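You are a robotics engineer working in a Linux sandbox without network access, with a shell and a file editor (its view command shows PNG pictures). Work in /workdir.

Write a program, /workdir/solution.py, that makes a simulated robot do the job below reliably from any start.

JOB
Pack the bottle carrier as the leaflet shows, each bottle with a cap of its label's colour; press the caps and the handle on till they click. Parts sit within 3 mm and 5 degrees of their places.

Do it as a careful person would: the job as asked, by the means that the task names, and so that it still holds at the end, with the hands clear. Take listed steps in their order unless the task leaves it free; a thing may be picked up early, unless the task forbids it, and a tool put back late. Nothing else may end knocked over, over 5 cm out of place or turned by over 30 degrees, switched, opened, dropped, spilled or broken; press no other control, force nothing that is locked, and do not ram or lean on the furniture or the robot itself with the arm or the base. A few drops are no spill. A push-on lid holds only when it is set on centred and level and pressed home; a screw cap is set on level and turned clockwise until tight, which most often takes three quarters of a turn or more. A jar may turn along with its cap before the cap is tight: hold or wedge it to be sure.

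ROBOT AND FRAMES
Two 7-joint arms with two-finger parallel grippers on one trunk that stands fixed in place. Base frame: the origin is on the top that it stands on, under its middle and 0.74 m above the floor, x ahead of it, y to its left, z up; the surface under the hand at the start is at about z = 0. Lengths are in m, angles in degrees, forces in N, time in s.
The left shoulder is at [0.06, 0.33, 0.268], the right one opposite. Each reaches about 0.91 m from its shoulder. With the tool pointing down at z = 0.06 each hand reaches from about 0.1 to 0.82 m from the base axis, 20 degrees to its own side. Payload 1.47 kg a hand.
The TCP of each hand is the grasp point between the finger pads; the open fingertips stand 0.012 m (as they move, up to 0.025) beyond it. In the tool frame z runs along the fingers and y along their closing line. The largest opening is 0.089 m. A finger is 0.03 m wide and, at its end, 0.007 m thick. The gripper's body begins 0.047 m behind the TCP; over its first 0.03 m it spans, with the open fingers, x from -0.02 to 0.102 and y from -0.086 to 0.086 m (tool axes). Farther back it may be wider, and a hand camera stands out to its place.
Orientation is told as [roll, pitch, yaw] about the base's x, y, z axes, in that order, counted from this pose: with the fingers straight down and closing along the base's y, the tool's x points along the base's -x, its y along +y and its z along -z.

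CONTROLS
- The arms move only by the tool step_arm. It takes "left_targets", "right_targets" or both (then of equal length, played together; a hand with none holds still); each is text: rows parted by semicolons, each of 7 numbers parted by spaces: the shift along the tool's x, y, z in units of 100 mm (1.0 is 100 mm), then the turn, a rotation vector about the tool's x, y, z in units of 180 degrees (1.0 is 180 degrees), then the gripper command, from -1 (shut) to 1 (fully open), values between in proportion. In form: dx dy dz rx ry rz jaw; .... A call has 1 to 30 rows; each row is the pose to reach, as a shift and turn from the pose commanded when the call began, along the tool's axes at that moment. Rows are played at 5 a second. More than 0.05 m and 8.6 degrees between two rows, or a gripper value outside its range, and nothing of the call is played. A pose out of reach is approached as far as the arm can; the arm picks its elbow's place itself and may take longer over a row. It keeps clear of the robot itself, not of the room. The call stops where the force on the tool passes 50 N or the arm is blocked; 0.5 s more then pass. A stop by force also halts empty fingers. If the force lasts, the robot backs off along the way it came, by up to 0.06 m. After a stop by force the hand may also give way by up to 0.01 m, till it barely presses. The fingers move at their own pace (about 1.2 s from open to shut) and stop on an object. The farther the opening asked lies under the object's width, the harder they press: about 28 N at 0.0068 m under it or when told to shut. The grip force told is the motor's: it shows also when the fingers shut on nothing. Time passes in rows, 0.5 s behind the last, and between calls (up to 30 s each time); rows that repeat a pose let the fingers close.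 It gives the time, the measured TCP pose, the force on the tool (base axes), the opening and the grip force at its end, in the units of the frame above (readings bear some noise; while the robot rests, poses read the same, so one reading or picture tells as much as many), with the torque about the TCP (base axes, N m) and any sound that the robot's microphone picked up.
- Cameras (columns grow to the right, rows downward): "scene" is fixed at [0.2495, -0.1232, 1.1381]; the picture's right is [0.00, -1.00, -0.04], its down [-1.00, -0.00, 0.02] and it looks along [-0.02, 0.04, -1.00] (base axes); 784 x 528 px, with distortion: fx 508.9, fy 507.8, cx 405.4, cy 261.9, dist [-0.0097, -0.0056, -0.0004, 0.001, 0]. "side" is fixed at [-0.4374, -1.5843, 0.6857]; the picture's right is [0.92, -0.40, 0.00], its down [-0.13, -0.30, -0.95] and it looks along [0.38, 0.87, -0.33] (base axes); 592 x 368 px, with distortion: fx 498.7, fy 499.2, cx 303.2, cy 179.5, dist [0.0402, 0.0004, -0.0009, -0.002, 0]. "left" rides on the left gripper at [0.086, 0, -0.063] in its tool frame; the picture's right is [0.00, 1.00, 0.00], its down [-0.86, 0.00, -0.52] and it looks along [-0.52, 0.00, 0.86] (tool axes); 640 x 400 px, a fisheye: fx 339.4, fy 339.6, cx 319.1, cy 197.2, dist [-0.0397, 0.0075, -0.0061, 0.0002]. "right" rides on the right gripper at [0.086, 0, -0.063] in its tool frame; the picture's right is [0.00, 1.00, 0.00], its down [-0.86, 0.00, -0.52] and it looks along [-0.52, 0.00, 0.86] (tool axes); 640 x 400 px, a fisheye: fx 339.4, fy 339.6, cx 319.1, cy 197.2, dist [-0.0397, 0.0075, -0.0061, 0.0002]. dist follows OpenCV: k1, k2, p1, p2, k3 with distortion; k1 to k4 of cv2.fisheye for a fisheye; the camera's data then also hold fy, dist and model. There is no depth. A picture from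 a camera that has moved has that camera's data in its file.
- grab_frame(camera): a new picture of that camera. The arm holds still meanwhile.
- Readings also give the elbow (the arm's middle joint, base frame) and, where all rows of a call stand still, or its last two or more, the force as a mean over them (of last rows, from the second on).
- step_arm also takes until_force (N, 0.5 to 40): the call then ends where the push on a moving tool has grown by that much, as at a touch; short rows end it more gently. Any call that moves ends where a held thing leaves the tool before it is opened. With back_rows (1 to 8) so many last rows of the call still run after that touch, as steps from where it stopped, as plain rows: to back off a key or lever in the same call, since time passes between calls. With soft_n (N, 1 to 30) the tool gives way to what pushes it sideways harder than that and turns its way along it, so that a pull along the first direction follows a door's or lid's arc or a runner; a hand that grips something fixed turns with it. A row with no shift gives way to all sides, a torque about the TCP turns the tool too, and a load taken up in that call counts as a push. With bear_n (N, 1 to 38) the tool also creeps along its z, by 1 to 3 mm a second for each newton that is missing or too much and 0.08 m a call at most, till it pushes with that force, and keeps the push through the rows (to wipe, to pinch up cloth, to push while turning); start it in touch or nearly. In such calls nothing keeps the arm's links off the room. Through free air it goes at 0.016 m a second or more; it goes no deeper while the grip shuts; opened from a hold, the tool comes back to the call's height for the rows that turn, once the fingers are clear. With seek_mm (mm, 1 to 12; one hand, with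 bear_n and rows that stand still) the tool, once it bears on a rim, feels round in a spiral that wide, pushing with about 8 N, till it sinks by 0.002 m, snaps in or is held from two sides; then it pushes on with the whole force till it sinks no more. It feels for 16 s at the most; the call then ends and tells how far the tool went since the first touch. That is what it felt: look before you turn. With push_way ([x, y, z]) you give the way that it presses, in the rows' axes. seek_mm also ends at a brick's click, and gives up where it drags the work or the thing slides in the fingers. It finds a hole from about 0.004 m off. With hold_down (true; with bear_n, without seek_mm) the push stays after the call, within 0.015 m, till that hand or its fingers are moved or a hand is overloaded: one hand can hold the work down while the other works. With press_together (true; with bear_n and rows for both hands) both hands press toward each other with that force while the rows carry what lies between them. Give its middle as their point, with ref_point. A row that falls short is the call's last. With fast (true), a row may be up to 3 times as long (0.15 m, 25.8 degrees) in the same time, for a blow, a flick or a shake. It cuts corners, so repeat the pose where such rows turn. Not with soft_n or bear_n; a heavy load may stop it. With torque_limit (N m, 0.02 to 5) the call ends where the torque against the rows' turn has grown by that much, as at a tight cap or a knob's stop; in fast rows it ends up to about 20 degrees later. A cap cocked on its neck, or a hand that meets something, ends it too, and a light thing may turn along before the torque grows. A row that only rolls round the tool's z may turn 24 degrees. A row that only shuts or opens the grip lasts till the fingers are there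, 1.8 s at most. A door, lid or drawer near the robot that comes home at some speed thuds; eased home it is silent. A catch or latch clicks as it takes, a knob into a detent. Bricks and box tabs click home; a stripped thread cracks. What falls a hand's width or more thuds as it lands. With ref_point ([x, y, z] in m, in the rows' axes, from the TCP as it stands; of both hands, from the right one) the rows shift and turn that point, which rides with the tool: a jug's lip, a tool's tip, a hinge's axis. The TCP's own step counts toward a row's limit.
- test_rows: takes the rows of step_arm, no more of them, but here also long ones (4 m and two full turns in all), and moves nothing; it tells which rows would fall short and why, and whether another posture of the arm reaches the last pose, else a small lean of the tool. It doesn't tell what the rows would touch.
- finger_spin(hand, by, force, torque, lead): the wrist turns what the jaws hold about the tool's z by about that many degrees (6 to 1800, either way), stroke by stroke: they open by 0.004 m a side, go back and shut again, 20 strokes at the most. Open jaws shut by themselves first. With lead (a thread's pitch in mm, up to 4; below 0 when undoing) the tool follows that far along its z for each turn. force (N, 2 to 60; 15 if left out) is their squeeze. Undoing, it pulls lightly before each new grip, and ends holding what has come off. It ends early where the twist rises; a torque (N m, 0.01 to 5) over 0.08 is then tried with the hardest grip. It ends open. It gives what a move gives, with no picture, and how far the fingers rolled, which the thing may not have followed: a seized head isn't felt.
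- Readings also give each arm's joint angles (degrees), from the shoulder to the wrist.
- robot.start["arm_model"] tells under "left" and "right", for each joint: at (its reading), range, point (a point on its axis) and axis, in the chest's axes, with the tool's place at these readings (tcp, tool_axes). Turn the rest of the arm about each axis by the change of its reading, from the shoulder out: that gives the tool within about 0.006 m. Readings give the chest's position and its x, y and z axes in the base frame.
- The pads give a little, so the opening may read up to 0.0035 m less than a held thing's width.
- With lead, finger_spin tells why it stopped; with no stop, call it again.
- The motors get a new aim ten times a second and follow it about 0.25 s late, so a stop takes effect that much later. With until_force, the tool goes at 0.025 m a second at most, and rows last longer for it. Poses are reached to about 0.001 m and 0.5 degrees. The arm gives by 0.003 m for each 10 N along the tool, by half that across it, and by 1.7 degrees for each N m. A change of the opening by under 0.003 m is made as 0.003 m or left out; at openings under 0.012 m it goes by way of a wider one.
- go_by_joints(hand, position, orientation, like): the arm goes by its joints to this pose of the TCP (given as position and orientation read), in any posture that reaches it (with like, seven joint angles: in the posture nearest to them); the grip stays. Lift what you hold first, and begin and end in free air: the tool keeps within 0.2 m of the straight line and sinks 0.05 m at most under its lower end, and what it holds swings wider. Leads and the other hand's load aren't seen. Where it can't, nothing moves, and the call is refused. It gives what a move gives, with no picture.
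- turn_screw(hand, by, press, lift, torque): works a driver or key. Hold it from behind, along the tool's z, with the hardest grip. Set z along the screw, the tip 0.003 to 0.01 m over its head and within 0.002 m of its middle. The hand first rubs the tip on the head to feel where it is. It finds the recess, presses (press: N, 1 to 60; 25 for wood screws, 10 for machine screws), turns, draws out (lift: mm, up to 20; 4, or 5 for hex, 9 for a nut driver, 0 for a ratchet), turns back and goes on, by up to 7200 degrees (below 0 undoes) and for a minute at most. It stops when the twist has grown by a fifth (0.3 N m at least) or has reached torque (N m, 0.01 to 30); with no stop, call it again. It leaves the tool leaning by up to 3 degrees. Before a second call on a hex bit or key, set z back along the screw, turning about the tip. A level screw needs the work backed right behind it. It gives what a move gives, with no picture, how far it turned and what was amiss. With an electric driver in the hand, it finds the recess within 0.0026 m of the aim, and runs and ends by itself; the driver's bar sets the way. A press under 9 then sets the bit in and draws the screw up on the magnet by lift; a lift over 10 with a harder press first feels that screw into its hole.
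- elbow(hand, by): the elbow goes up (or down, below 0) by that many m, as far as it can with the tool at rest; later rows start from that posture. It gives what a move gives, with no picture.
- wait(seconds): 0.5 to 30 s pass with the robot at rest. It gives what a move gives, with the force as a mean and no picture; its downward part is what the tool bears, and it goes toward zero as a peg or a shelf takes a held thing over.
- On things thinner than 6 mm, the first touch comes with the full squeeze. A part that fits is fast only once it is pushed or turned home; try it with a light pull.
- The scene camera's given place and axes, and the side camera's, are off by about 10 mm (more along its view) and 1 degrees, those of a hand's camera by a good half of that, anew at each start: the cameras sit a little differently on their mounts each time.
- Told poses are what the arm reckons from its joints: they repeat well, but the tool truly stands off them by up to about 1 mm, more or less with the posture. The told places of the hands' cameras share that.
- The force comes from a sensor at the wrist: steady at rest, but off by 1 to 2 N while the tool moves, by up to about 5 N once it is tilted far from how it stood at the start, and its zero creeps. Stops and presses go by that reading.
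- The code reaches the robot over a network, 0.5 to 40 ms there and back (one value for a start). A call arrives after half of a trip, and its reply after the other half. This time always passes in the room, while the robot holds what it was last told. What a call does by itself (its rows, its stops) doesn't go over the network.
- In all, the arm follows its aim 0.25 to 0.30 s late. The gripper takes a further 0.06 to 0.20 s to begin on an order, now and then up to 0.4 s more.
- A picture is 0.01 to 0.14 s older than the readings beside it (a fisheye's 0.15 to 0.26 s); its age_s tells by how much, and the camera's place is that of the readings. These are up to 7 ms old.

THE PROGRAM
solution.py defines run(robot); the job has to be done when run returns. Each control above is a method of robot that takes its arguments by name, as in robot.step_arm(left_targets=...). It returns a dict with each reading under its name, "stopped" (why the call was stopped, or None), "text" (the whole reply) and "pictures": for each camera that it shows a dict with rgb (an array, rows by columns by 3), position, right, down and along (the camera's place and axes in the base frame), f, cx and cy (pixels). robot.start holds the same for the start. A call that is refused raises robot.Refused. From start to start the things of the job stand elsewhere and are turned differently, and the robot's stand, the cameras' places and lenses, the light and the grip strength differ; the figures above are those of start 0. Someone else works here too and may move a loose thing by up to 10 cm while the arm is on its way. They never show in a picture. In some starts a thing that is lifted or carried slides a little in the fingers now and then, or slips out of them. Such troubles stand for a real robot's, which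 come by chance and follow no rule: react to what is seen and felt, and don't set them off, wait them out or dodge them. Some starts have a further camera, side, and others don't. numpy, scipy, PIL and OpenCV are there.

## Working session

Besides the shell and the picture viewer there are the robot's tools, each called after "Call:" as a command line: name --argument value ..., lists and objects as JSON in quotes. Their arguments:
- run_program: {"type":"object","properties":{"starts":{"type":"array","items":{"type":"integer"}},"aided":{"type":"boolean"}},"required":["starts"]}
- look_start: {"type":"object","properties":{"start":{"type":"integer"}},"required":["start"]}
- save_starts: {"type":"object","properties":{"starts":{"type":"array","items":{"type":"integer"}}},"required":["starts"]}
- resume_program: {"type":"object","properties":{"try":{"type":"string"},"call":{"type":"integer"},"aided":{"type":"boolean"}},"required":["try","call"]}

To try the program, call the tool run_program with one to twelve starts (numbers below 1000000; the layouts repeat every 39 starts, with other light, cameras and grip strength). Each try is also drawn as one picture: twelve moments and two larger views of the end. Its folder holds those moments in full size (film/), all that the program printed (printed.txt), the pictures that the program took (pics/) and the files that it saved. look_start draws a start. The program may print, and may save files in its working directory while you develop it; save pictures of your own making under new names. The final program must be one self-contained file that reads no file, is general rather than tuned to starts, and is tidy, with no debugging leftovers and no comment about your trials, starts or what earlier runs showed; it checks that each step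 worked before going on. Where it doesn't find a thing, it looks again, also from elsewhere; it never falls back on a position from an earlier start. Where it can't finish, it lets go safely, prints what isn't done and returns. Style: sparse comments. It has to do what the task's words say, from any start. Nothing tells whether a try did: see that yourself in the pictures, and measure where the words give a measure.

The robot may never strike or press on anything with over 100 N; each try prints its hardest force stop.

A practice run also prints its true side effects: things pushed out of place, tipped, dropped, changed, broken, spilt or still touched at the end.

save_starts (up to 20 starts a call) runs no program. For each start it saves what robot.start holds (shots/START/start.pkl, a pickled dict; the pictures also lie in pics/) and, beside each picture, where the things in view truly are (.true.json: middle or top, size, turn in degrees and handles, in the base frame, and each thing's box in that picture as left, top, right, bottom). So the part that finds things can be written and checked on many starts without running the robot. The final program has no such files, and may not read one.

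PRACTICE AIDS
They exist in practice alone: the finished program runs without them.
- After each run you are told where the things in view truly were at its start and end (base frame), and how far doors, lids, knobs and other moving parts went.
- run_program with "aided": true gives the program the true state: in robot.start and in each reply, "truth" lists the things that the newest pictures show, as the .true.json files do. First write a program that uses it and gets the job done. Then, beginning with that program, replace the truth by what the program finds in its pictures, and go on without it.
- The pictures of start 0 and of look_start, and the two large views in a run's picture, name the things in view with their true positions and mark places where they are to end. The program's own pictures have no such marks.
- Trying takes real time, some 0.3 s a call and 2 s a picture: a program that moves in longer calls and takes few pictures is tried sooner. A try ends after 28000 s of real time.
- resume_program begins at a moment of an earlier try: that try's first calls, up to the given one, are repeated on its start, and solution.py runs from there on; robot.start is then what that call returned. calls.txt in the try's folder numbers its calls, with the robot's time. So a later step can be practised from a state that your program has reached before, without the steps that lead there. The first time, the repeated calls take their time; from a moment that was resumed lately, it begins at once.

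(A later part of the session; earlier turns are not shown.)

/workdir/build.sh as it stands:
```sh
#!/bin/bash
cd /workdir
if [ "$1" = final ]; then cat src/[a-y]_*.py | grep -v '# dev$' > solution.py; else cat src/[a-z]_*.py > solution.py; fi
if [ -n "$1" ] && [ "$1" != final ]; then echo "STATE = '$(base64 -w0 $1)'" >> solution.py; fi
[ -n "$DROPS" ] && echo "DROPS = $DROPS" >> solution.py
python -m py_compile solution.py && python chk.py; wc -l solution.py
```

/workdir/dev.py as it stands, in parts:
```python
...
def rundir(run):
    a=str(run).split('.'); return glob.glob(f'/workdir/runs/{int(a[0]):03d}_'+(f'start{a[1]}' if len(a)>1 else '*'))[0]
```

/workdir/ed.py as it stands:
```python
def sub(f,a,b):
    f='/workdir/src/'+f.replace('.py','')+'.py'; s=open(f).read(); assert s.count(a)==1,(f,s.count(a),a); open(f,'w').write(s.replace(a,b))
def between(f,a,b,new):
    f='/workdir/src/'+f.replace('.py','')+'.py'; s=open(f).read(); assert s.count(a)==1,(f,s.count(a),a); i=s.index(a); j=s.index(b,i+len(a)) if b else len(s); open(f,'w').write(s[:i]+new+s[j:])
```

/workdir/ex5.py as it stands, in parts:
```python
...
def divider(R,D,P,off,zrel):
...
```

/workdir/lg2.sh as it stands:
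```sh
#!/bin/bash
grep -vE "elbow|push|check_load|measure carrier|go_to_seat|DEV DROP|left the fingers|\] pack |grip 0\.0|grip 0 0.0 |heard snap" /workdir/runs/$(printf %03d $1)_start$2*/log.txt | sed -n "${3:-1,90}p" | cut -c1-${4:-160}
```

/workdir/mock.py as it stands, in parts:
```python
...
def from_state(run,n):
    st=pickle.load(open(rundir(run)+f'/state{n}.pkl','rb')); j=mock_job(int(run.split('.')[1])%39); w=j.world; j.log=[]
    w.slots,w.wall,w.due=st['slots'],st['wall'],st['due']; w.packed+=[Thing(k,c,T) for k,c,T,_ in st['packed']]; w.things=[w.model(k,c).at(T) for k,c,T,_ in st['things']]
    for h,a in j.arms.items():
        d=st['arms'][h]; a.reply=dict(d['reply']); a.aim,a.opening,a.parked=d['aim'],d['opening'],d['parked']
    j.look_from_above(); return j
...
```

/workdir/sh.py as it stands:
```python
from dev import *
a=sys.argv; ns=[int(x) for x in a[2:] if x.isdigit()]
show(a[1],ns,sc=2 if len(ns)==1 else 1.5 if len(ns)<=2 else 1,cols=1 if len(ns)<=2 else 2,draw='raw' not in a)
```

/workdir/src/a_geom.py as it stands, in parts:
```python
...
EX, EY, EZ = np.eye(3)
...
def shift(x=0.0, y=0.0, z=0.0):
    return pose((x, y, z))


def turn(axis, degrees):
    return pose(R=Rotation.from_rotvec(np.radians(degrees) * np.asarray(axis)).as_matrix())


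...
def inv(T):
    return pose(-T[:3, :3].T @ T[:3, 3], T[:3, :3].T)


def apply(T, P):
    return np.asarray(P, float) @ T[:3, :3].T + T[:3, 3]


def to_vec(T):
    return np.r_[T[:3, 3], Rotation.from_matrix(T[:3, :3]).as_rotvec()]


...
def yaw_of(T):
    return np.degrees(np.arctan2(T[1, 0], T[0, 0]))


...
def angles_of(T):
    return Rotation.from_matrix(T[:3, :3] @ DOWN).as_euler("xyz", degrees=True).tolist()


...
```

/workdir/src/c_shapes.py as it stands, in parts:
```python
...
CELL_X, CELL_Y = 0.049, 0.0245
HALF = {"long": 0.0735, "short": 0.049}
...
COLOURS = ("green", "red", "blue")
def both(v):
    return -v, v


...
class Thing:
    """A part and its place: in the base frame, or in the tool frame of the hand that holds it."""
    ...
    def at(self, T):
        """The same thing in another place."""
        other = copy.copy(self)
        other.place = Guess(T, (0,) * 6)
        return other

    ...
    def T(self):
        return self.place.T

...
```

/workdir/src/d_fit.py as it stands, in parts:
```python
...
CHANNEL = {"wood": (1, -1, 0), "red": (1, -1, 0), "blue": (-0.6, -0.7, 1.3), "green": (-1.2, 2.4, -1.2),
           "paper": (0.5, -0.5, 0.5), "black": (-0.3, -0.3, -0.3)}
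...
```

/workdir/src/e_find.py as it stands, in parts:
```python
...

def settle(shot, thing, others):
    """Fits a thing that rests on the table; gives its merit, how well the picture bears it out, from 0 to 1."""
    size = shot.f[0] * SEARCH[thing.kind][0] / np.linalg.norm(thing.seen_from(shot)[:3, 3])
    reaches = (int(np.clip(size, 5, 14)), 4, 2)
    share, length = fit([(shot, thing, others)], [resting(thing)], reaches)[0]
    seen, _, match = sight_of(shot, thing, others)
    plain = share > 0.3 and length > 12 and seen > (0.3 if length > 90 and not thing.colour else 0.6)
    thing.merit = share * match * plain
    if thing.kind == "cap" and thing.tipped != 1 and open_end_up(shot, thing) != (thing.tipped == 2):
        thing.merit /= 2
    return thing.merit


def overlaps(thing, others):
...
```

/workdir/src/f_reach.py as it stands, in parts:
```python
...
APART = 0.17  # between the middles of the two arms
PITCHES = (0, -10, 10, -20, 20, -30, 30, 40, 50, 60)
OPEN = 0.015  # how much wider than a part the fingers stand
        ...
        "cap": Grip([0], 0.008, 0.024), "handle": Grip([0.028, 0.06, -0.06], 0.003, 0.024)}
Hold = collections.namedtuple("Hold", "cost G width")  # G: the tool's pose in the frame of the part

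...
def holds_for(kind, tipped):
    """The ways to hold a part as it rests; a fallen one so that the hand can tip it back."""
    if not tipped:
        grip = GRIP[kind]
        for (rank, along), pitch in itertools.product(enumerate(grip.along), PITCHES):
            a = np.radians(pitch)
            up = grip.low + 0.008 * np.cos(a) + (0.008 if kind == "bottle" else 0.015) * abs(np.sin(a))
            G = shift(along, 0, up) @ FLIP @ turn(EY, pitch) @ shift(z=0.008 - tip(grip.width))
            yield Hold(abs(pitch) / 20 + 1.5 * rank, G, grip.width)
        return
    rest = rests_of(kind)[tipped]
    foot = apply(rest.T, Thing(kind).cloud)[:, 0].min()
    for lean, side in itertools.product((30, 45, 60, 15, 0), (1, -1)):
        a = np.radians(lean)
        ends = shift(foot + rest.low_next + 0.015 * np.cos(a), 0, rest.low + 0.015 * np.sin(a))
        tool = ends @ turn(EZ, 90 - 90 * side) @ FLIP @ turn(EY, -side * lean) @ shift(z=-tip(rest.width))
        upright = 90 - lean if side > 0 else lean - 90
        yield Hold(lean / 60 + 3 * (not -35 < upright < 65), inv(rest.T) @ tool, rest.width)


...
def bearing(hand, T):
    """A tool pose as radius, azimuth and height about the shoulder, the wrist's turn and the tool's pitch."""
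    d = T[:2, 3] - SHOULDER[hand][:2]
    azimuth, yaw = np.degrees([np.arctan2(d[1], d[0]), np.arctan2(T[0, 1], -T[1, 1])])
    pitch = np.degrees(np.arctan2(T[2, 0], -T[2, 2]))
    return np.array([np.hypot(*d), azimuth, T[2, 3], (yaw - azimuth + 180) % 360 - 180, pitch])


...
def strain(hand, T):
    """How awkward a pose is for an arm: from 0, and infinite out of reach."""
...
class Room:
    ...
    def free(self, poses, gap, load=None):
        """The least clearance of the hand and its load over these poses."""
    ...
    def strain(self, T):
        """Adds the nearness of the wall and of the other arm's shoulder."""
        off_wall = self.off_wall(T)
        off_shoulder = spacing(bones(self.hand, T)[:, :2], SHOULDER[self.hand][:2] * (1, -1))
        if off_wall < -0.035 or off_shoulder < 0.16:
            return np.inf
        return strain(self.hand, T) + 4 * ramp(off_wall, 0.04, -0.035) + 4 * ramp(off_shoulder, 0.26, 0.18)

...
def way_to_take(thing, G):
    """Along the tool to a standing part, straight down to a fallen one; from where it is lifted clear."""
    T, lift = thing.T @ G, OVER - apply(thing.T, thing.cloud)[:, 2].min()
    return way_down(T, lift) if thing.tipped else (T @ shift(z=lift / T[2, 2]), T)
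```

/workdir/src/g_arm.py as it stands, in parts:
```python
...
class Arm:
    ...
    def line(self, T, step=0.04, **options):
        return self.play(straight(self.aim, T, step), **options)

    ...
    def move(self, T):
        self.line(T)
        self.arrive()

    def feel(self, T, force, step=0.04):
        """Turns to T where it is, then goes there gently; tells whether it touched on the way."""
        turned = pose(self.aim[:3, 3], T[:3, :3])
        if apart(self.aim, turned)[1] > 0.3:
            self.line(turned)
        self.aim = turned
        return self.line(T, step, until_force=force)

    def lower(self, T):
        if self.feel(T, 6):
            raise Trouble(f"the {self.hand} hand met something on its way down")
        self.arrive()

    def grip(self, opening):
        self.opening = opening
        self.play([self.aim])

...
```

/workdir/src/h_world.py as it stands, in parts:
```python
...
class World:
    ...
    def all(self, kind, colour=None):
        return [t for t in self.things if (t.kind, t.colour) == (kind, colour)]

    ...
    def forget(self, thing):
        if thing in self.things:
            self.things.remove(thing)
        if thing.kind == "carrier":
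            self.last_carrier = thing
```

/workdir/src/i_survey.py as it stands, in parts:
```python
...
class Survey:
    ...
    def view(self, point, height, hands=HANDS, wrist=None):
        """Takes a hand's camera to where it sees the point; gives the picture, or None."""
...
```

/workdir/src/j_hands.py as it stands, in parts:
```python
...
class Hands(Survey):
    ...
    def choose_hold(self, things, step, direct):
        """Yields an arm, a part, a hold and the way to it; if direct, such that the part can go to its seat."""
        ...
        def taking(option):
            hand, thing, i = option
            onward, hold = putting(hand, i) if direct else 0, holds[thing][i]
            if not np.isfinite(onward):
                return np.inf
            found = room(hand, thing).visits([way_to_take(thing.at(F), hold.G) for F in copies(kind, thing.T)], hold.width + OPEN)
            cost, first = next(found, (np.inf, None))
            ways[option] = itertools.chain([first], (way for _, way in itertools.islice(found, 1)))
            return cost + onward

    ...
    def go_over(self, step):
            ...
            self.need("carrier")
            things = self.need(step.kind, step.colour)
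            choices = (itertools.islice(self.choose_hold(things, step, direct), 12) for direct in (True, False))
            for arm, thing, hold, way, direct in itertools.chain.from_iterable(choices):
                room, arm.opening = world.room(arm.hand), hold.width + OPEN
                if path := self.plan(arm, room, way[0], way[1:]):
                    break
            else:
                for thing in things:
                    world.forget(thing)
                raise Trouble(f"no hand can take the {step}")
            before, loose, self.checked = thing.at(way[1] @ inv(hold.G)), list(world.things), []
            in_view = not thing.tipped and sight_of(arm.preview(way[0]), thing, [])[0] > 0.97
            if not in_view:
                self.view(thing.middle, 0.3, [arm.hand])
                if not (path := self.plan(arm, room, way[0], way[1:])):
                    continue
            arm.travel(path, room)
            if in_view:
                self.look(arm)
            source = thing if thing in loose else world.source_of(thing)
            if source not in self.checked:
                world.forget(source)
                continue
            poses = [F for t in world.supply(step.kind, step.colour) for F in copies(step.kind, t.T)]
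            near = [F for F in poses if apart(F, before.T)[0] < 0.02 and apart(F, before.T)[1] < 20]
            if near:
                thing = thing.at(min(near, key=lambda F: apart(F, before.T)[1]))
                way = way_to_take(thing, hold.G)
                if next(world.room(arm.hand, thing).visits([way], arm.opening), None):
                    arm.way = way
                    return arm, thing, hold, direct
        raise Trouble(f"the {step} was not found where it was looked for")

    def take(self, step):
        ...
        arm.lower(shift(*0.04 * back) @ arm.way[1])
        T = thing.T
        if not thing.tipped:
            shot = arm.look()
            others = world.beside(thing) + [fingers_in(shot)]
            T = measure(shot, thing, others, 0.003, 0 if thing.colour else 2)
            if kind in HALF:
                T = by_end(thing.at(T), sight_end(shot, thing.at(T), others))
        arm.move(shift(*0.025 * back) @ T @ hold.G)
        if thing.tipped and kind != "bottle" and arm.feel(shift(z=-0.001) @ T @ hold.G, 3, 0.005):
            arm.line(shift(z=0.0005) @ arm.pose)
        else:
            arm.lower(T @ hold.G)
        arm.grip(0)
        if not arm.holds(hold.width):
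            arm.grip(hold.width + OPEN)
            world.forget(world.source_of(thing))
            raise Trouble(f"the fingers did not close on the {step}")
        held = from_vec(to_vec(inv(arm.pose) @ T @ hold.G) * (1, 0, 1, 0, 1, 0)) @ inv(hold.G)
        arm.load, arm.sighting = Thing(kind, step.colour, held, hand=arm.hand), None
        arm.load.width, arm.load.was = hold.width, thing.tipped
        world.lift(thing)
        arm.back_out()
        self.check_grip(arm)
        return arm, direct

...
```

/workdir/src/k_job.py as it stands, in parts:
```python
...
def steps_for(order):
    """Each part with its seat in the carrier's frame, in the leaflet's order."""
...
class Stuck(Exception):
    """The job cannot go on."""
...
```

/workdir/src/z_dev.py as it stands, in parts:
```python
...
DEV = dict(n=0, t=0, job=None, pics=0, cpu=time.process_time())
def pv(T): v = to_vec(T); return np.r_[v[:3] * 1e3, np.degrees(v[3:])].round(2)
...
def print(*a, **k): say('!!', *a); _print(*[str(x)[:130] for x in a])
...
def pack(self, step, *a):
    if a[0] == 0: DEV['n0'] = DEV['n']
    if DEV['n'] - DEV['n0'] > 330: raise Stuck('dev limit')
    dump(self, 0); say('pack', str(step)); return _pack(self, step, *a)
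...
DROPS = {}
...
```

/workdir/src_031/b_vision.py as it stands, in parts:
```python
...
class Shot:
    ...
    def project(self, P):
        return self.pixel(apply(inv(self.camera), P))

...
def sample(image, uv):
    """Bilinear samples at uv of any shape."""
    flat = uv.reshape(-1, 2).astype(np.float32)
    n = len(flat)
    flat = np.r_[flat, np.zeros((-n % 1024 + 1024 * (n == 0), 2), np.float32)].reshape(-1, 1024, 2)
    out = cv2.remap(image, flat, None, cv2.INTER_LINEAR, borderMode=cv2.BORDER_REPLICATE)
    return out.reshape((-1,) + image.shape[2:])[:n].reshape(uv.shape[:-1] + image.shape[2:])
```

```bash
cd /workdir; cat > t48.py <<'E'
from mock import *
j=from_state('38.35',529); w=j.world; cap=Thing('cap','blue',shift(0.098,-0.005)); w.things.append(cap)
for hand in ('right',):
  room=w.room(hand,cap)
  for up,op,rolls in ((0,0.039,[0]),(0,0.032,[0]),(0.009,0.032,[0]),(0.009,0.036,[-10,10]),(0.009,0.036,[-20,20])):
    out=[]
    for hold in list(holds_for('cap',0))[:8]:
      best=max((room.free([shift(z=up)@F@shift(z=0.02)@turn(EX,r)@shift(z=-0.02)@hold.G],op),yaw_of(F),r) for F in [cap.T@turn(EZ,a) for a in np.arange(0,360,7.5)] for r in rolls)
      out.append(f"p{bearing(hand,hold.G)[4]:.0f}:{best[0]*1e3:.0f}@{best[1]:.0f}/{best[2]}")
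    print(up,op,*out)
E
python t48.py
```

```text
0 0.039 p0:-6@-8/0 p-10:-7@-22/0 p10:-8@-158/0 p-20:-6@-38/0 p20:-6@142/0 p-30:-3@-68/0 p30:-3@112/0 p40:3@112/0
0 0.032 p0:-6@-8/0 p-10:-6@-15/0 p10:-8@-158/0 p-20:-6@-38/0 p20:-6@142/0 p-30:-2@-60/0 p30:-2@120/0 p40:4@112/0
0.009 0.032 p0:-6@0/0 p-10:-6@-22/0 p10:-3@-158/0 p-20:-6@-53/0 p20:-6@128/0 p-30:-2@-60/0 p30:-2@120/0 p40:5@112/0
0.009 0.036 p0:-2@0/10 p-10:-0@-22/10 p10:-0@-158/-10 p-20:0@-38/10 p20:0@142/-10 p-30:-1@-38/10 p30:-1@142/-10 p40:5@112/-10
0.009 0.036 p0:1@0/20 p-10:4@-15/20 p10:3@-158/-20 p-20:8@-22/20 p20:8@-173/-20 p-30:8@-45/20 p30:7@142/-20 p40:9@120/-20
```

```bash
cd /workdir; cat > e.py <<'E'
from ed import *
sub('f_reach','-30, 30, 40, 50, 60)','-30, 30, 40, 50)')
sub('f_reach','''Hold = collections.namedtuple("Hold", "cost G width")  # G: the tool's pose in the frame of the part''',
'''# The tool's pose in the frame of the part: G when it is held, and approach before the fingers close and turn it into line.
Hold = collections.namedtuple("Hold", "cost G width approach")''')
sub('f_reach','''            yield Hold(abs(pitch) / 20 + 1.5 * rank, G, grip.width)
''','''            yield Hold(abs(pitch) / 20 + 1.5 * rank, G, grip.width, G)
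            if kind == "cap" and abs(pitch) < 35:
                high = shift(z=0.007) @ G
                for roll in both(20):
                    yield Hold(abs(pitch) / 20 + 2, high, grip.width, shift(z=0.021) @ turn(EX, roll) @ shift(z=-0.021) @ high)
''')
sub('f_reach','''        yield Hold(lean / 60 + 3 * (not -35 < upright < 65), inv(rest.T) @ tool, rest.width)
''','''        G = inv(rest.T) @ tool
        yield Hold(lean / 60 + 3 * (not -35 < upright < 65), G, rest.width, G)
''')
sub('j_hands','way_to_take(thing.at(F), hold.G) for','way_to_take(thing.at(F), hold.approach) for')
sub('j_hands','''                for thing in things:
                    world.forget(thing)
                raise''','''                for thing in things:
                    self.checked = []
                    self.view(thing.middle, 0.35)
                    if thing not in self.checked:
                        world.forget(thing)
                raise''')
sub('j_hands','thing.at(way[1] @ inv(hold.G)), list','thing.at(way[1] @ inv(hold.approach)), list')
sub('j_hands','way = way_to_take(thing, hold.G)','way = way_to_take(thing, hold.approach)')
sub('j_hands','''        arm.move(shift(*0.025 * back) @ T @ hold.G)
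        if thing.tipped and kind != "bottle" and arm.feel(shift(z=-0.001) @ T @ hold.G, 3, 0.005):''','''        there = T @ hold.approach
        arm.move(shift(*0.025 * back) @ there)
        if thing.tipped and kind != "bottle" and arm.feel(shift(z=-0.001) @ there, 3, 0.005):''')
sub('j_hands','arm.lower(T @ hold.G)','arm.lower(there)')
sub('j_hands','to_vec(inv(arm.pose) @ T @ hold.G)','to_vec(inv(arm.pose) @ there)')
E
python e.py; ./build.sh runs/038_start35/state529.pkl | tail -1; cat > t50.py <<'E'
from mock import *
j=from_state('38.35',529); w=j.world; cap=Thing('cap','blue',shift(0.098,-0.005)); w.things.append(cap)
step=steps_for(COLOURS)[14]; t0=time.time()
for arm,t,h,way,d in itertools.islice(j.choose_hold([cap],step,True),12): print(arm.hand,round(h.cost,1),np.round(angles_of(way[1])),round(w.room(arm.hand,cap).free([way[1]],0.039)*1e3),round(time.time()-t0))
E
python t50.py
```

```text
2185 solution.py
right 3.0 [-21. -19. 157.] 6 10
right 3.0 [-21. -19. 172.] 2 10
right 2.5 [-20.  -9. 168.] 4 10
right 3.0 [21. 19.  7.] 4 10
right 3.0 [21. 19. 22.] 4 10
left 3.0 [21. 19. 22.] 4 10
left 3.0 [21. 19.  7.] 4 10
right 3.5 [ 23.  28. -19.] 5 10
right 3.5 [23. 28. -4.] 4 10
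left 3.5 [23. 28. 11.] 4 10
left 3.5 [23. 28. -4.] 4 10
right 3.5 [-23. -28. 146.] 7 10
```

Call:
resume_program --try "038_start35" --call 529

```text
start 35: the program ran to its end; ended at 947 s after 98 calls; force stops 0; side effects: none; picture: runs/040_start35/film.png
truly, at the start (base frame, m): wooden bottle carrier middle [0.243, 0.093, 0.089], turned -32.0 degrees; long divider middle [0.442, -0.108, 0.038], turned -79.0 degrees; short divider middle [0.364, -0.124, 0.038], turned -79.0 degrees; short divider middle [0.403, -0.116, 0.038], turned -79.0 degrees; oil bottle middle [0.402, 0.306, 0.063], turned 95.0 degrees; oil bottle middle [0.302, 0.307, 0.063], turned 69.0 degrees; vinegar bottle middle [0.197, 0.351, 0.063], turned 46.0 degrees; vinegar bottle middle [0.423, 0.111, 0.063], turned 73.0 degrees; must bottle middle [0.405, 0.467, 0.063], turned -30.0 degrees; must bottle middle [0.521, 0.483, 0.063], turned 109.0 degrees; green bottle cap middle [0.422, 0.038, 0.014], turned 104.0 degrees; green bottle cap middle [0.288, -0.036, 0.014], turned -142.0 degrees; red bottle cap middle [0.356, -0.222, 0.014], turned 122.0 degrees; red bottle cap middle [0.097, -0.059, 0.014], turned -37.0 degrees; blue bottle cap middle [0.098, -0.005, 0.014], turned -66.0 degrees; blue bottle cap middle [0.265, -0.152, 0.014], turned 65.0 degrees
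truly, at the end (base frame, m): wooden bottle carrier middle [0.184, 0.063, 0.089], turned -35.0 degrees; short divider middle [0.164, 0.077, 0.038], turned -125.0 degrees; short divider middle [0.204, 0.049, 0.038], turned -125.0 degrees; oil bottle middle [0.13, 0.072, 0.071], turned 29.0 degrees; oil bottle middle [0.158, 0.112, 0.071], turned 48.0 degrees; vinegar bottle middle [0.198, 0.082, 0.071], turned -94.0 degrees; vinegar bottle middle [0.17, 0.043, 0.071], turned 53.0 degrees; must bottle middle [0.237, 0.055, 0.071], turned -126.0 degrees; must bottle middle [0.211, 0.014, 0.071], turned 90.0 degrees; green bottle cap middle [0.13, 0.072, 0.124], turned 68.0 degrees; green bottle cap middle [0.158, 0.112, 0.124], turned -133.0 degrees; red bottle cap middle [0.17, 0.043, 0.124], turned 102.0 degrees; red bottle cap middle [0.198, 0.082, 0.124], turned -118.0 degrees; blue bottle cap middle [0.237, 0.055, 0.124], turned -86.0 degrees; blue bottle cap middle [0.211, 0.014, 0.124], turned 75.0 degrees; carrier handle middle [0.184, 0.063, 0.173], turned 145.0 degrees
The carrier is packed.
```

```bash
cd /workdir; grep -v elbow runs/040_start35/log.txt | cut -c1-150 | head -36
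```

```text
[1 t0 p1] see None +bcap(111,-9)
[5 t787 p3] pack blue cap
[17 t817 p4] see right ~bcap(98,-5)14
[21 t834 p5] go_over ===== blue cap right bcap(98,-5) direct [   0.32   83.02    0.04 -113.02  -20.  ]
[25 t846 p6] measure blue cap [-1.39  0.02 -0.09  0.    0.    0.  ]
[28 t849 p6] grip 0 0.0252 27.8
[34 t856 p7] check_load 0.16 [10.6  -0.   41.59 -0.   20.33  0.  ] 0.0248
[34 t856 p7] measure bottle [-0.35 -0.54 -0.02  0.   -0.    0.  ]
[38 t860 p8] check_load 0.19 [10.6  -0.   41.59 -0.   20.33  0.  ] 0.0248
[38 t860 p8] measure carrier [-0.06  0.17  0.5  -0.01  0.   -0.1 ]
[38 t860 p8] measure bottle [-0.21 -1.17  0.01  0.   -0.   -0.  ]
[38 t860 p8] go_to_seat [   0.42   64.7     0.2  -114.49  -20.33]
[41 t864 p8]    push 0.0 at [-0.37  0.52 24.52] rot [-0.09 -0.03  0.13] F [0.13 0.15 0.4 ] M [-0.    0.03  0.  ]
[45 t868 p8]    push 1.0 at [ 0.13  1.28 14.42] rot [-0.09 -0.03  0.03] F [ 0.09  0.58 -0.4 ] M [0.02 0.07 0.01]
[49 t873 p8]    push 0.0 at [-0.98  0.96  0.81] rot [-0.09 -0.13  0.13] F [-0.03 -0.5   1.5 ] M [ 0.06 -0.07 -0.  ]
[50 t876 p8]    heard snap
[51 t877 p8] grip 0.032 0.0325 0.1
[53 t879 p8] pack handle
[64 t895 p9] go_over ===== handle left han(191,424) direct [  0.19  28.81   0.03 -35.55 -20.  ]
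[68 t904 p10] measure handle [ 0.01 -0.1   0.27 -0.   -0.04  0.05]
[71 t908 p10] grip 0 0.0241 28.5
[77 t916 p11] check_load 0.34 [-21.83  -0.06  36.81   0.03  19.     0.13] 0.0241
[81 t920 p12] check_load 0.44 [-20.23  -0.1   38.15   0.04  20.5    0.16] 0.0241
[81 t920 p12] measure carrier [ 0.05  0.44  0.96 -0.   -0.01  0.01]
[81 t920 p12] go_to_seat [  0.32 -62.27   0.22  27.41 -19.  ]
[85 t925 p12]    push 0.0 at [ 0.77  0.18 -1.2 ] rot [-0.18  0.01 -0.12] F [-0.51  0.38  1.8 ] M [ 0.01 -0.09  0.03]
[86 t928 p12]    heard snap
[87 t929 p12] grip 0.032 0.0318 0.0
[91 t933 p12] grip 0 0.0 22.4
[94 t939 p12]    height 1.0
[98 t947 p12] !! The carrier is packed.
[98 t947 p12] end cpu 28
```

```bash
cd /workdir; cat > e.py <<'E'
from ed import *
sub('z_dev',"    if DEV['n'] - DEV['n0'] > 330:","    if len(self.world.packed) >= DROPS.get('until', 99) and a[0] == 0: raise Stuck('dev until')\n    if DEV['n'] - DEV['n0'] > 330:")
E
python e.py; grep prepare runs/032_start22/log.txt | cut -c1-300; DROPS='{0:[(0.5,-0.1,0.2,0)],1:[(0.5,-0.1,0.2,0)],"until":2}' ./build.sh runs/032_start22/state86.pkl | tail -1
```

```text
[86 t102 p15] prepare None lea(483,-279) car(268,-185) rac(317,-381) gbot(343,124) rbot(307,10) rbot(373,31) bcap(435,-309) han(382,-151) gcap(175,-684) gcap(140,-420) rcap(190,-461) rcap(266,-540) bcap(202,-361) gbot(107,-9) bbot(36,95) bbot(76,-187)
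2187 solution.py
```

Call:
resume_program --try "032_start22" --call 86

```text
start 22: the program ran to its end; ended at 197 s after 77 calls; force stops 0; side effects: none; picture: runs/041_start22/film.png
truly, at the start (base frame, m): wooden bottle carrier middle [0.268, -0.185, 0.089], turned -88.0 degrees; long divider middle [0.357, -0.386, 0.038], turned -98.0 degrees; short divider middle [0.278, -0.376, 0.038], turned -98.0 degrees; short divider middle [0.317, -0.381, 0.038], turned -98.0 degrees; oil bottle middle [0.344, 0.121, 0.063], turned -167.0 degrees; oil bottle middle [0.109, -0.008, 0.063], turned 116.0 degrees; vinegar bottle middle [0.306, 0.008, 0.063], turned 176.0 degrees; vinegar bottle middle [0.372, 0.028, 0.063], turned -12.0 degrees; must bottle middle [0.077, -0.186, 0.063], turned -160.0 degrees; must bottle middle [0.039, 0.095, 0.063], turned -63.0 degrees; green bottle cap middle [0.176, -0.683, 0.014], turned 51.0 degrees; green bottle cap middle [0.14, -0.42, 0.014], turned 54.0 degrees; red bottle cap middle [0.189, -0.461, 0.014], turned -163.0 degrees; red bottle cap middle [0.266, -0.539, 0.014], turned 40.0 degrees; blue bottle cap middle [0.201, -0.36, 0.014], turned 152.0 degrees; blue bottle cap middle [0.435, -0.309, 0.014], turned -171.0 degrees
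truly, at the end (base frame, m): wooden bottle carrier middle [0.268, -0.185, 0.089], turned -88.0 degrees; long divider middle [0.451, -0.065, 0.003], turned 84.0 degrees; short divider middle [0.278, -0.376, 0.038], turned -97.0 degrees; short divider middle [0.318, -0.381, 0.038], turned -97.0 degrees; oil bottle middle [0.344, 0.121, 0.063], turned -167.0 degrees; oil bottle middle [0.109, -0.008, 0.063], turned 116.0 degrees; vinegar bottle middle [0.306, 0.008, 0.063], turned 176.0 degrees; vinegar bottle middle [0.372, 0.028, 0.063], turned -12.0 degrees; must bottle middle [0.077, -0.186, 0.063], turned -160.0 degrees; must bottle middle [0.039, 0.095, 0.063], turned -63.0 degrees; green bottle cap middle [0.176, -0.683, 0.014], turned 51.0 degrees; green bottle cap middle [0.14, -0.42, 0.014], turned 54.0 degrees; red bottle cap middle [0.189, -0.461, 0.014], turned -163.0 degrees; red bottle cap middle [0.266, -0.539, 0.014], turned 40.0 degrees; blue bottle cap middle [0.201, -0.36, 0.014], turned 152.0 degrees; blue bottle cap middle [0.435, -0.309, 0.014], turned -171.0 degrees
long divider: the long divider left the fingers
long divider: it fell
long divider: no hand can take the long divider
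long divider: no hand can take the long divider
long divider: no hand can take the long divider
long divider: no hand can take the long divider
long divider: no hand can take the long divider
long divider: no hand can take the long divider
long divider: no hand can take the long divider
long divider: no hand can take the long divider
Stopped: the long divider could not be packed
Not done: long divider, short divider, short divider, green bottle, green bottle, red bottle, red bottle, blue bottle, blue bottle
```

```bash
cd /workdir; grep -v elbow runs/041_start22/log.txt | cut -c1-150 | head -24; cat > t51.py <<'E'
from mock import *
j=from_state('41.22',sorted(int(f.split('state')[-1][:-4]) for f in glob.glob(rundir('41.22')+'/state*'))[2]); w=j.world
t=w.all('long')[0]; print(pv(t.T),t.tipped)
room=w.room('right',t)
for hold in holds_for('long',t.tipped):
    way=way_to_take(t,hold.approach); print(round(hold.cost,1),np.round(bearing('right',way[1]),2),round(room.free([way[1]],hold.width+OPEN)*1e3,1),[round(room.strain(T),1) for T in way])
E
python t51.py; python sh.py 41.22 6 7
```

```text
[5 t104 p3] pack long divider
[9 t107 p4] go_over ===== long divider right lon(357,-386) direct [  0.31 -16.72   0.07 -80.95  30.  ]
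[13 t118 p5] measure long divider [-1.13 -0.06 -0.17 -0.    0.    0.07]
[16 t122 p5] grip 0 0.0048 26.6
[16 t122 p5] slot ('long', 0.04) False
[21 t130 p5] grip 0.08 0.0804 0.1
[23 t134 p5] grip 0 0.0 22.9
[23 t134 p5] DEV DROP
[23 t134 p5] !! long divider: the long divider left the fingers
[23 t134 p5] pack long divider
[24 t135 p5] grip 0 0.0 22.8
[24 t135 p5] !! long divider: it fell
[28 t138 p6] see right +lon^^(481,-68)
[33 t143 p7] see right ~lon^^(421,-61)61
[39 t150 p8] !! long divider: no hand can take the long divider
[39 t150 p8] pack long divider
[43 t154 p9] !! long divider: no hand can take the long divider
[43 t154 p9] pack long divider
[47 t159 p10] !! long divider: no hand can take the long divider
[47 t159 p10] pack long divider
[51 t163 p11] !! long divider: no hand can take the long divider
[51 t163 p11] pack long divider
[55 t168 p12] !! long divider: no hand can take the long divider
[55 t168 p12] pack long divider
[421.02 -62.46   2.5   71.98  64.9   64.9 ] 2
0.5 [   0.44   28.49    0.02 -124.42  -30.  ] -2.8 [np.float64(0.5), np.float64(0.5)]
3.5 [ 0.44 28.49  0.02 55.58 30.  ] -2.8 [np.float64(0.1), np.float64(0.1)]
0.8 [   0.44   28.34    0.02 -124.27  -45.  ] -15.4 [np.float64(0.5), np.float64(0.5)]
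3.8 [ 0.44 28.34  0.02 55.73 45.  ] -7.0 [np.float64(0.1), np.float64(0.1)]
1.0 [   0.44   28.36    0.02 -124.28  -60.  ] -43.5 [np.float64(0.5), np.float64(0.5)]
1.0 [ 0.44 28.36  0.02 55.72 60.  ] -7.8 [np.float64(0.1), np.float64(0.1)]
3.2 [   0.44   28.81    0.02 -124.74  -15.  ] -3.8 [np.float64(0.5), np.float64(0.5)]
3.2 [ 0.44 28.81  0.02 55.26 15.  ] -3.8 [np.float64(0.1), np.float64(0.1)]
3.0 [   0.44   29.26    0.02 -125.19   -0.  ] -2.6 [np.float64(0.6), np.float64(0.6)]
3.0 [ 0.44 29.26  0.02 54.81  0.  ] -2.6 [np.float64(0.1), np.float64(0.1)]
```

View /workdir/v/a.png

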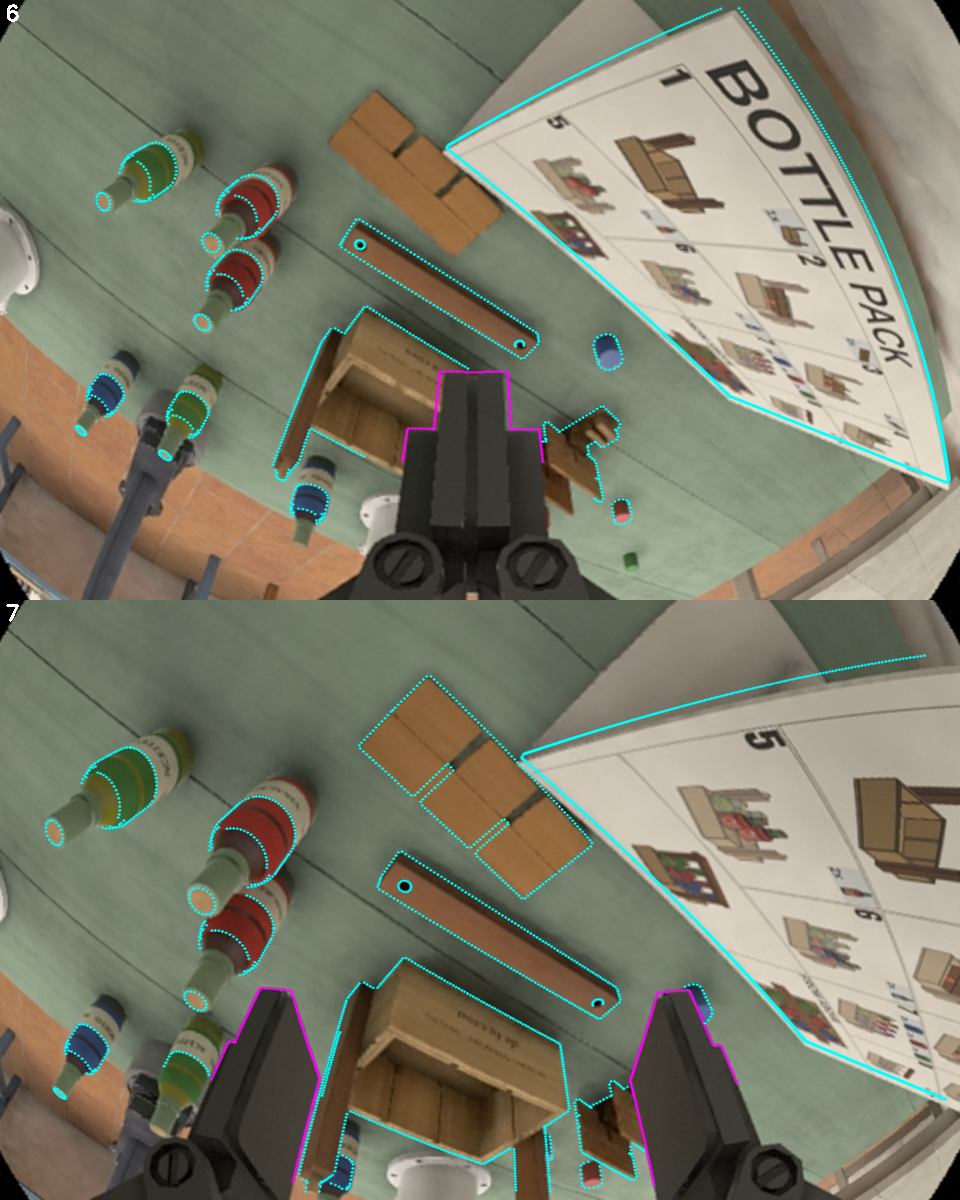

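```bash
cd /workdir; cat > e.py <<'E'
from ed import *
sub('f_reach','''        yield Hold(lean / 60 + 3 * (not -35 < upright < 65), G, rest.width, G)
''','''        cost = lean / 60 + 3 * (not -35 < upright < 65)
        yield Hold(cost, G, rest.width, G)
        if kind in HALF and tipped == 2:
            other_end = inv(rest.T) @ turn(EZ, 180) @ tool
            yield Hold(cost, turn(EZ, 180) @ other_end, rest.width, other_end)
''')
sub('f_reach','''    """Along the tool to a standing part, straight down to a fallen one; from where it is lifted clear."""''',
'''    """Straight down to a divider or a fallen part, else along the tool; from where the part is lifted clear."""''')
sub('f_reach','if thing.tipped else (T','if thing.tipped or thing.kind in HALF else (T')
sub('e_find','''def settle(''','''def notches_show(shot, divider):
    """Whether there is less wood where a divider should have its notches than in its other half."""
    notches = np.array([(x, 0, z) for x in (both(CELL_Y) if divider.kind == "long" else [0]) for z in (0.01, 0.015, 0.02)])
    upper, lower = (sample(shot.image, shot.project(apply(divider.T, notches * (1, 1, s) + 0.03 * EZ))).mean(0) @ CHANNEL["wood"]
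                    for s in (1, -1))
    return (upper < lower) == (divider.kind == "long")


def settle(''')
sub('e_find','''        thing.merit /= 2
''','''        thing.merit /= 2
    if thing.kind in HALF and thing.tipped == 2 and not notches_show(shot, thing):
        thing.merit /= 2
''')
E
python e.py; python t51.py | cut -c1-60 | head -9; DROPS='{0:[(0.48,0.22,0.12,0)],1:[(0.48,0.22,0.12,0)],"until":2}' ./build.sh runs/032_start22/state86.pkl | tail -1
```

```text
[421.02 -62.46   2.5   71.98  64.9   64.9 ] 2
0.5 [   0.44   28.49    0.02 -124.42  -30.  ] -2.8 [np.float
0.5 [  0.51  38.88   0.02  45.19 -30.  ] -7.9 [np.float64(0.
3.5 [ 0.44 28.49  0.02 55.58 30.  ] -2.8 [np.float64(0.1), n
3.5 [   0.51   38.88    0.02 -134.81   30.  ] -7.9 [np.float
0.8 [   0.44   28.34    0.02 -124.27  -45.  ] -15.4 [np.floa
0.8 [  0.51  39.     0.02  45.07 -45.  ] -15.4 [np.float64(0
3.8 [ 0.44 28.34  0.02 55.73 45.  ] -7.0 [np.float64(0.1), n
3.8 [   0.51   39.      0.02 -134.93   45.  ] -7.7 [np.float
2201 solution.py
```

Call:
resume_program --try "032_start22" --call 86

```text
start 22: the program ran to its end; ended at 884 s after 504 calls; force stops 0; side effects: none; picture: runs/042_start22/film.png
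truly, at the start (base frame, m): wooden bottle carrier middle [0.268, -0.185, 0.089], turned -88.0 degrees; long divider middle [0.357, -0.386, 0.038], turned -98.0 degrees; short divider middle [0.278, -0.376, 0.038], turned -98.0 degrees; short divider middle [0.317, -0.381, 0.038], turned -98.0 degrees; oil bottle middle [0.344, 0.121, 0.063], turned -167.0 degrees; oil bottle middle [0.109, -0.008, 0.063], turned 116.0 degrees; vinegar bottle middle [0.306, 0.008, 0.063], turned 176.0 degrees; vinegar bottle middle [0.372, 0.028, 0.063], turned -12.0 degrees; must bottle middle [0.077, -0.186, 0.063], turned -160.0 degrees; must bottle middle [0.039, 0.095, 0.063], turned -63.0 degrees; green bottle cap middle [0.176, -0.683, 0.014], turned 51.0 degrees; green bottle cap middle [0.14, -0.42, 0.014], turned 54.0 degrees; red bottle cap middle [0.189, -0.461, 0.014], turned -163.0 degrees; red bottle cap middle [0.266, -0.539, 0.014], turned 40.0 degrees; blue bottle cap middle [0.201, -0.36, 0.014], turned 152.0 degrees; blue bottle cap middle [0.435, -0.309, 0.014], turned -171.0 degrees
truly, at the end (base frame, m): wooden bottle carrier middle [0.269, -0.184, 0.089], turned -87.0 degrees; long divider middle [0.269, -0.184, 0.038], turned 93.0 degrees; short divider middle [0.268, -0.16, 0.038], turned 3.0 degrees; short divider middle [0.491, 0.236, 0.03], turned 53.0 degrees; oil bottle middle [0.344, 0.121, 0.063], turned -167.0 degrees; oil bottle middle [0.109, -0.008, 0.063], turned 116.0 degrees; vinegar bottle middle [0.306, 0.008, 0.063], turned 176.0 degrees; vinegar bottle middle [0.372, 0.028, 0.063], turned -12.0 degrees; must bottle middle [0.077, -0.186, 0.063], turned -160.0 degrees; must bottle middle [0.039, 0.095, 0.063], turned -63.0 degrees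; green bottle cap middle [0.176, -0.683, 0.014], turned 51.0 degrees; green bottle cap middle [0.14, -0.42, 0.014], turned 54.0 degrees; red bottle cap middle [0.189, -0.461, 0.014], turned -163.0 degrees; red bottle cap middle [0.266, -0.539, 0.014], turned 40.0 degrees; blue bottle cap middle [0.201, -0.36, 0.014], turned 152.0 degrees; blue bottle cap middle [0.435, -0.309, 0.014], turned -171.0 degrees
long divider: the long divider left the fingers
long divider: it fell
long divider: the long divider could not be taken in a way that suits its seat
short divider: the short divider left the fingers
short divider: it fell
Stopped: dev until
Not done: short divider, green bottle, green bottle, red bottle, red bottle, blue bottle, blue bottle, green cap, green cap, red c
```

```bash
cd /workdir; ./lg2.sh 42 22 5,80 120 | grep -vE "peck|rim|level|down 1"
```

```text
[27 t138 p5] !! long divider: it fell
[48 t162 p6] see left +lon^^(467,208)
[55 t172 p7] go_over ===== long divider left lon^^(466,208) INDIRECT [  0.47 -11.52   0.02  65.3  -30.  ]
[61 t185 p7] grip 0 0.06 27.5
[72 t209 p8] set_down lon^(561,50) [  0.54 -30.66   0.33 -29.34  60.1 ]
[77 t212 p9] see left ~lon^^(516,123)111
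[87 t230 p10] go_over ===== long divider left lon^^(516,121) INDIRECT [  0.44 -23.33   0.02 -37.49  60.  ]
[93 t243 p10] grip 0 0.06 27.7
[102 t263 p11] set_down lon^(530,105) [  0.5  -29.23   0.33 -60.77 -29.9 ]
[107 t267 p12] see left ~lon^(471,105)59
[117 t278 p13] go_over ===== long divider left lon^(471,104) INDIRECT [  0.51 -26.37   0.13  25.98  -0.  ]
[123 t290 p13] grip 0 0.0048 26.1
[132 t310 p14] set_down lon^(474,120) [  0.51 -27.17   0.33  -2.83  -0.1 ]
[137 t312 p15] see left ~lon^(527,89)61
[144 t317 p16] see left ~lon^(475,119)60
[153 t326 p17] go_over ===== long divider left lon^(475,119) INDIRECT [  0.51 -27.23   0.13  -2.44   0.  ]
[159 t339 p17] grip 0 0.0048 26.3
[168 t358 p18] set_down lon^(474,120) [  0.51 -27.17   0.33  -2.83  -0.1 ]
[173 t361 p19] see left ~lon^^(568,162)125
[182 t371 p20] go_over ===== long divider left lon^^(568,162) INDIRECT [  0.5  -23.85   0.02 -96.5  -30.  ]
[188 t384 p20] grip 0 0.06 27.1
[197 t404 p21] set_down lon^(561,50) [  0.54 -30.65   0.33 -29.35  60.1 ]
[202 t408 p22] see left ~lon^^(603,-20)108
[226 t443 p23] go_over ===== long divider right lon^^(603,-20) INDIRECT [  0.6   35.05   0.02  84.61 -30.  ]
[233 t457 p23] grip 0 0.06 27.1
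[242 t478 p24] set_down lon^(561,55) [ 0.6  39.34  0.33 20.66 60.1 ]
[248 t483 p25] see right ~lon^^(541,18)82
[273 t521 p26] go_over ===== long divider left lon^^(540,19) INDIRECT [  0.54 -27.16   0.02  86.89 -30.  ]
[279 t534 p26] grip 0 0.06 27.5
[289 t558 p27] set_down lon^(509,20) [  0.54 -30.65   0.33 -29.35  60.2 ]
[289 t558 p27] !! long divider: the long divider could not be taken in a way that suits its seat
[296 t566 p28] go_over ===== long divider left lon^(508,21) INDIRECT [   0.57  -30.53    0.13 -120.23   -0.  ]
[302 t580 p28] grip 0 0.0048 26.4
[311 t603 p29] set_down lon^(561,20) [  0.54 -31.89   0.33   1.89   0.  ]
[318 t609 p30] go_over ===== long divider left lon^(561,19) INDIRECT [  0.53 -31.94   0.14   1.41  60.  ]
[324 t622 p30] grip 0 0.0048 25.9
[336 t644 p31] set_down lon(500,245) [  0.49 -16.43   0.26 -43.57 -30.1 ]
[340 t648 p32] go_over ===== long divider left lon(500,247) direct [  0.47 -13.63   0.06 -46.22  30.  ]
[344 t658 p33] measure long divider [ 1.3  -0.14 -0.02  0.    0.   -0.23]
[347 t662 p33] grip 0 0.0048 26.3
[355 t670 p34]    end -0.1
[383 t709 p35]    height 2.5
[401 t729 p36] go_over ===== short divider right sho(317,-382) direct [  0.27 -16.71   0.07 -80.85   0.  ]
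[405 t740 p37] measure short divider [-1.83 -0.54 -0.17 -0.02 -0.    0.13]
[408 t744 p37] grip 0 0.0048 26.4
[408 t744 p37] slot ('short', 0.0) False
[421 t764 p37] !! short divider: it fell
[442 t788 p38] see left +sho(490,236)
[446 t795 p39] see left ~sho^(510,262)59
[461 t817 p40] go_over ===== short divider right sho(276,-377) direct [  0.23 -19.75   0.07 -77.92 -20.  ]
[465 t826 p41] measure short divider [-2.06  0.06  0.01  0.    0.    0.3 ]
[468 t830 p41] grip 0 0.0048 26.6
[468 t830 p41] slot ('short', -0.04) False
[474 t837 p42]    end -0.8
[500 t878 p43]    height 2.4
[500 t878 p43] !! Stopped: dev until
[504 t884 p43] !! Not done: short divider, green bottle, green bottle, red bottle, red bottle, blue bottle, blue bottle,
[504 t884 p43] end cpu 56
```

```bash
cd /workdir; python sh.py 42.22 8 11 15 39; sed -n '/\[61 /,/\[77 /p' runs/042_start22/log.txt | cut -c1-120
```

```text
[61 t185 p7] grip 0 0.06 27.5
[66 t194 p7]    elbow left 0.3 [0.0799, 0.4002, 0.557]
[71 t206 p8] grip 0.075 0.0748 0.0
[72 t209 p8] set_down lon^(561,50) [  0.54 -30.66   0.33 -29.34  60.1 ]
[77 t212 p9] see left ~lon^^(516,123)111
```

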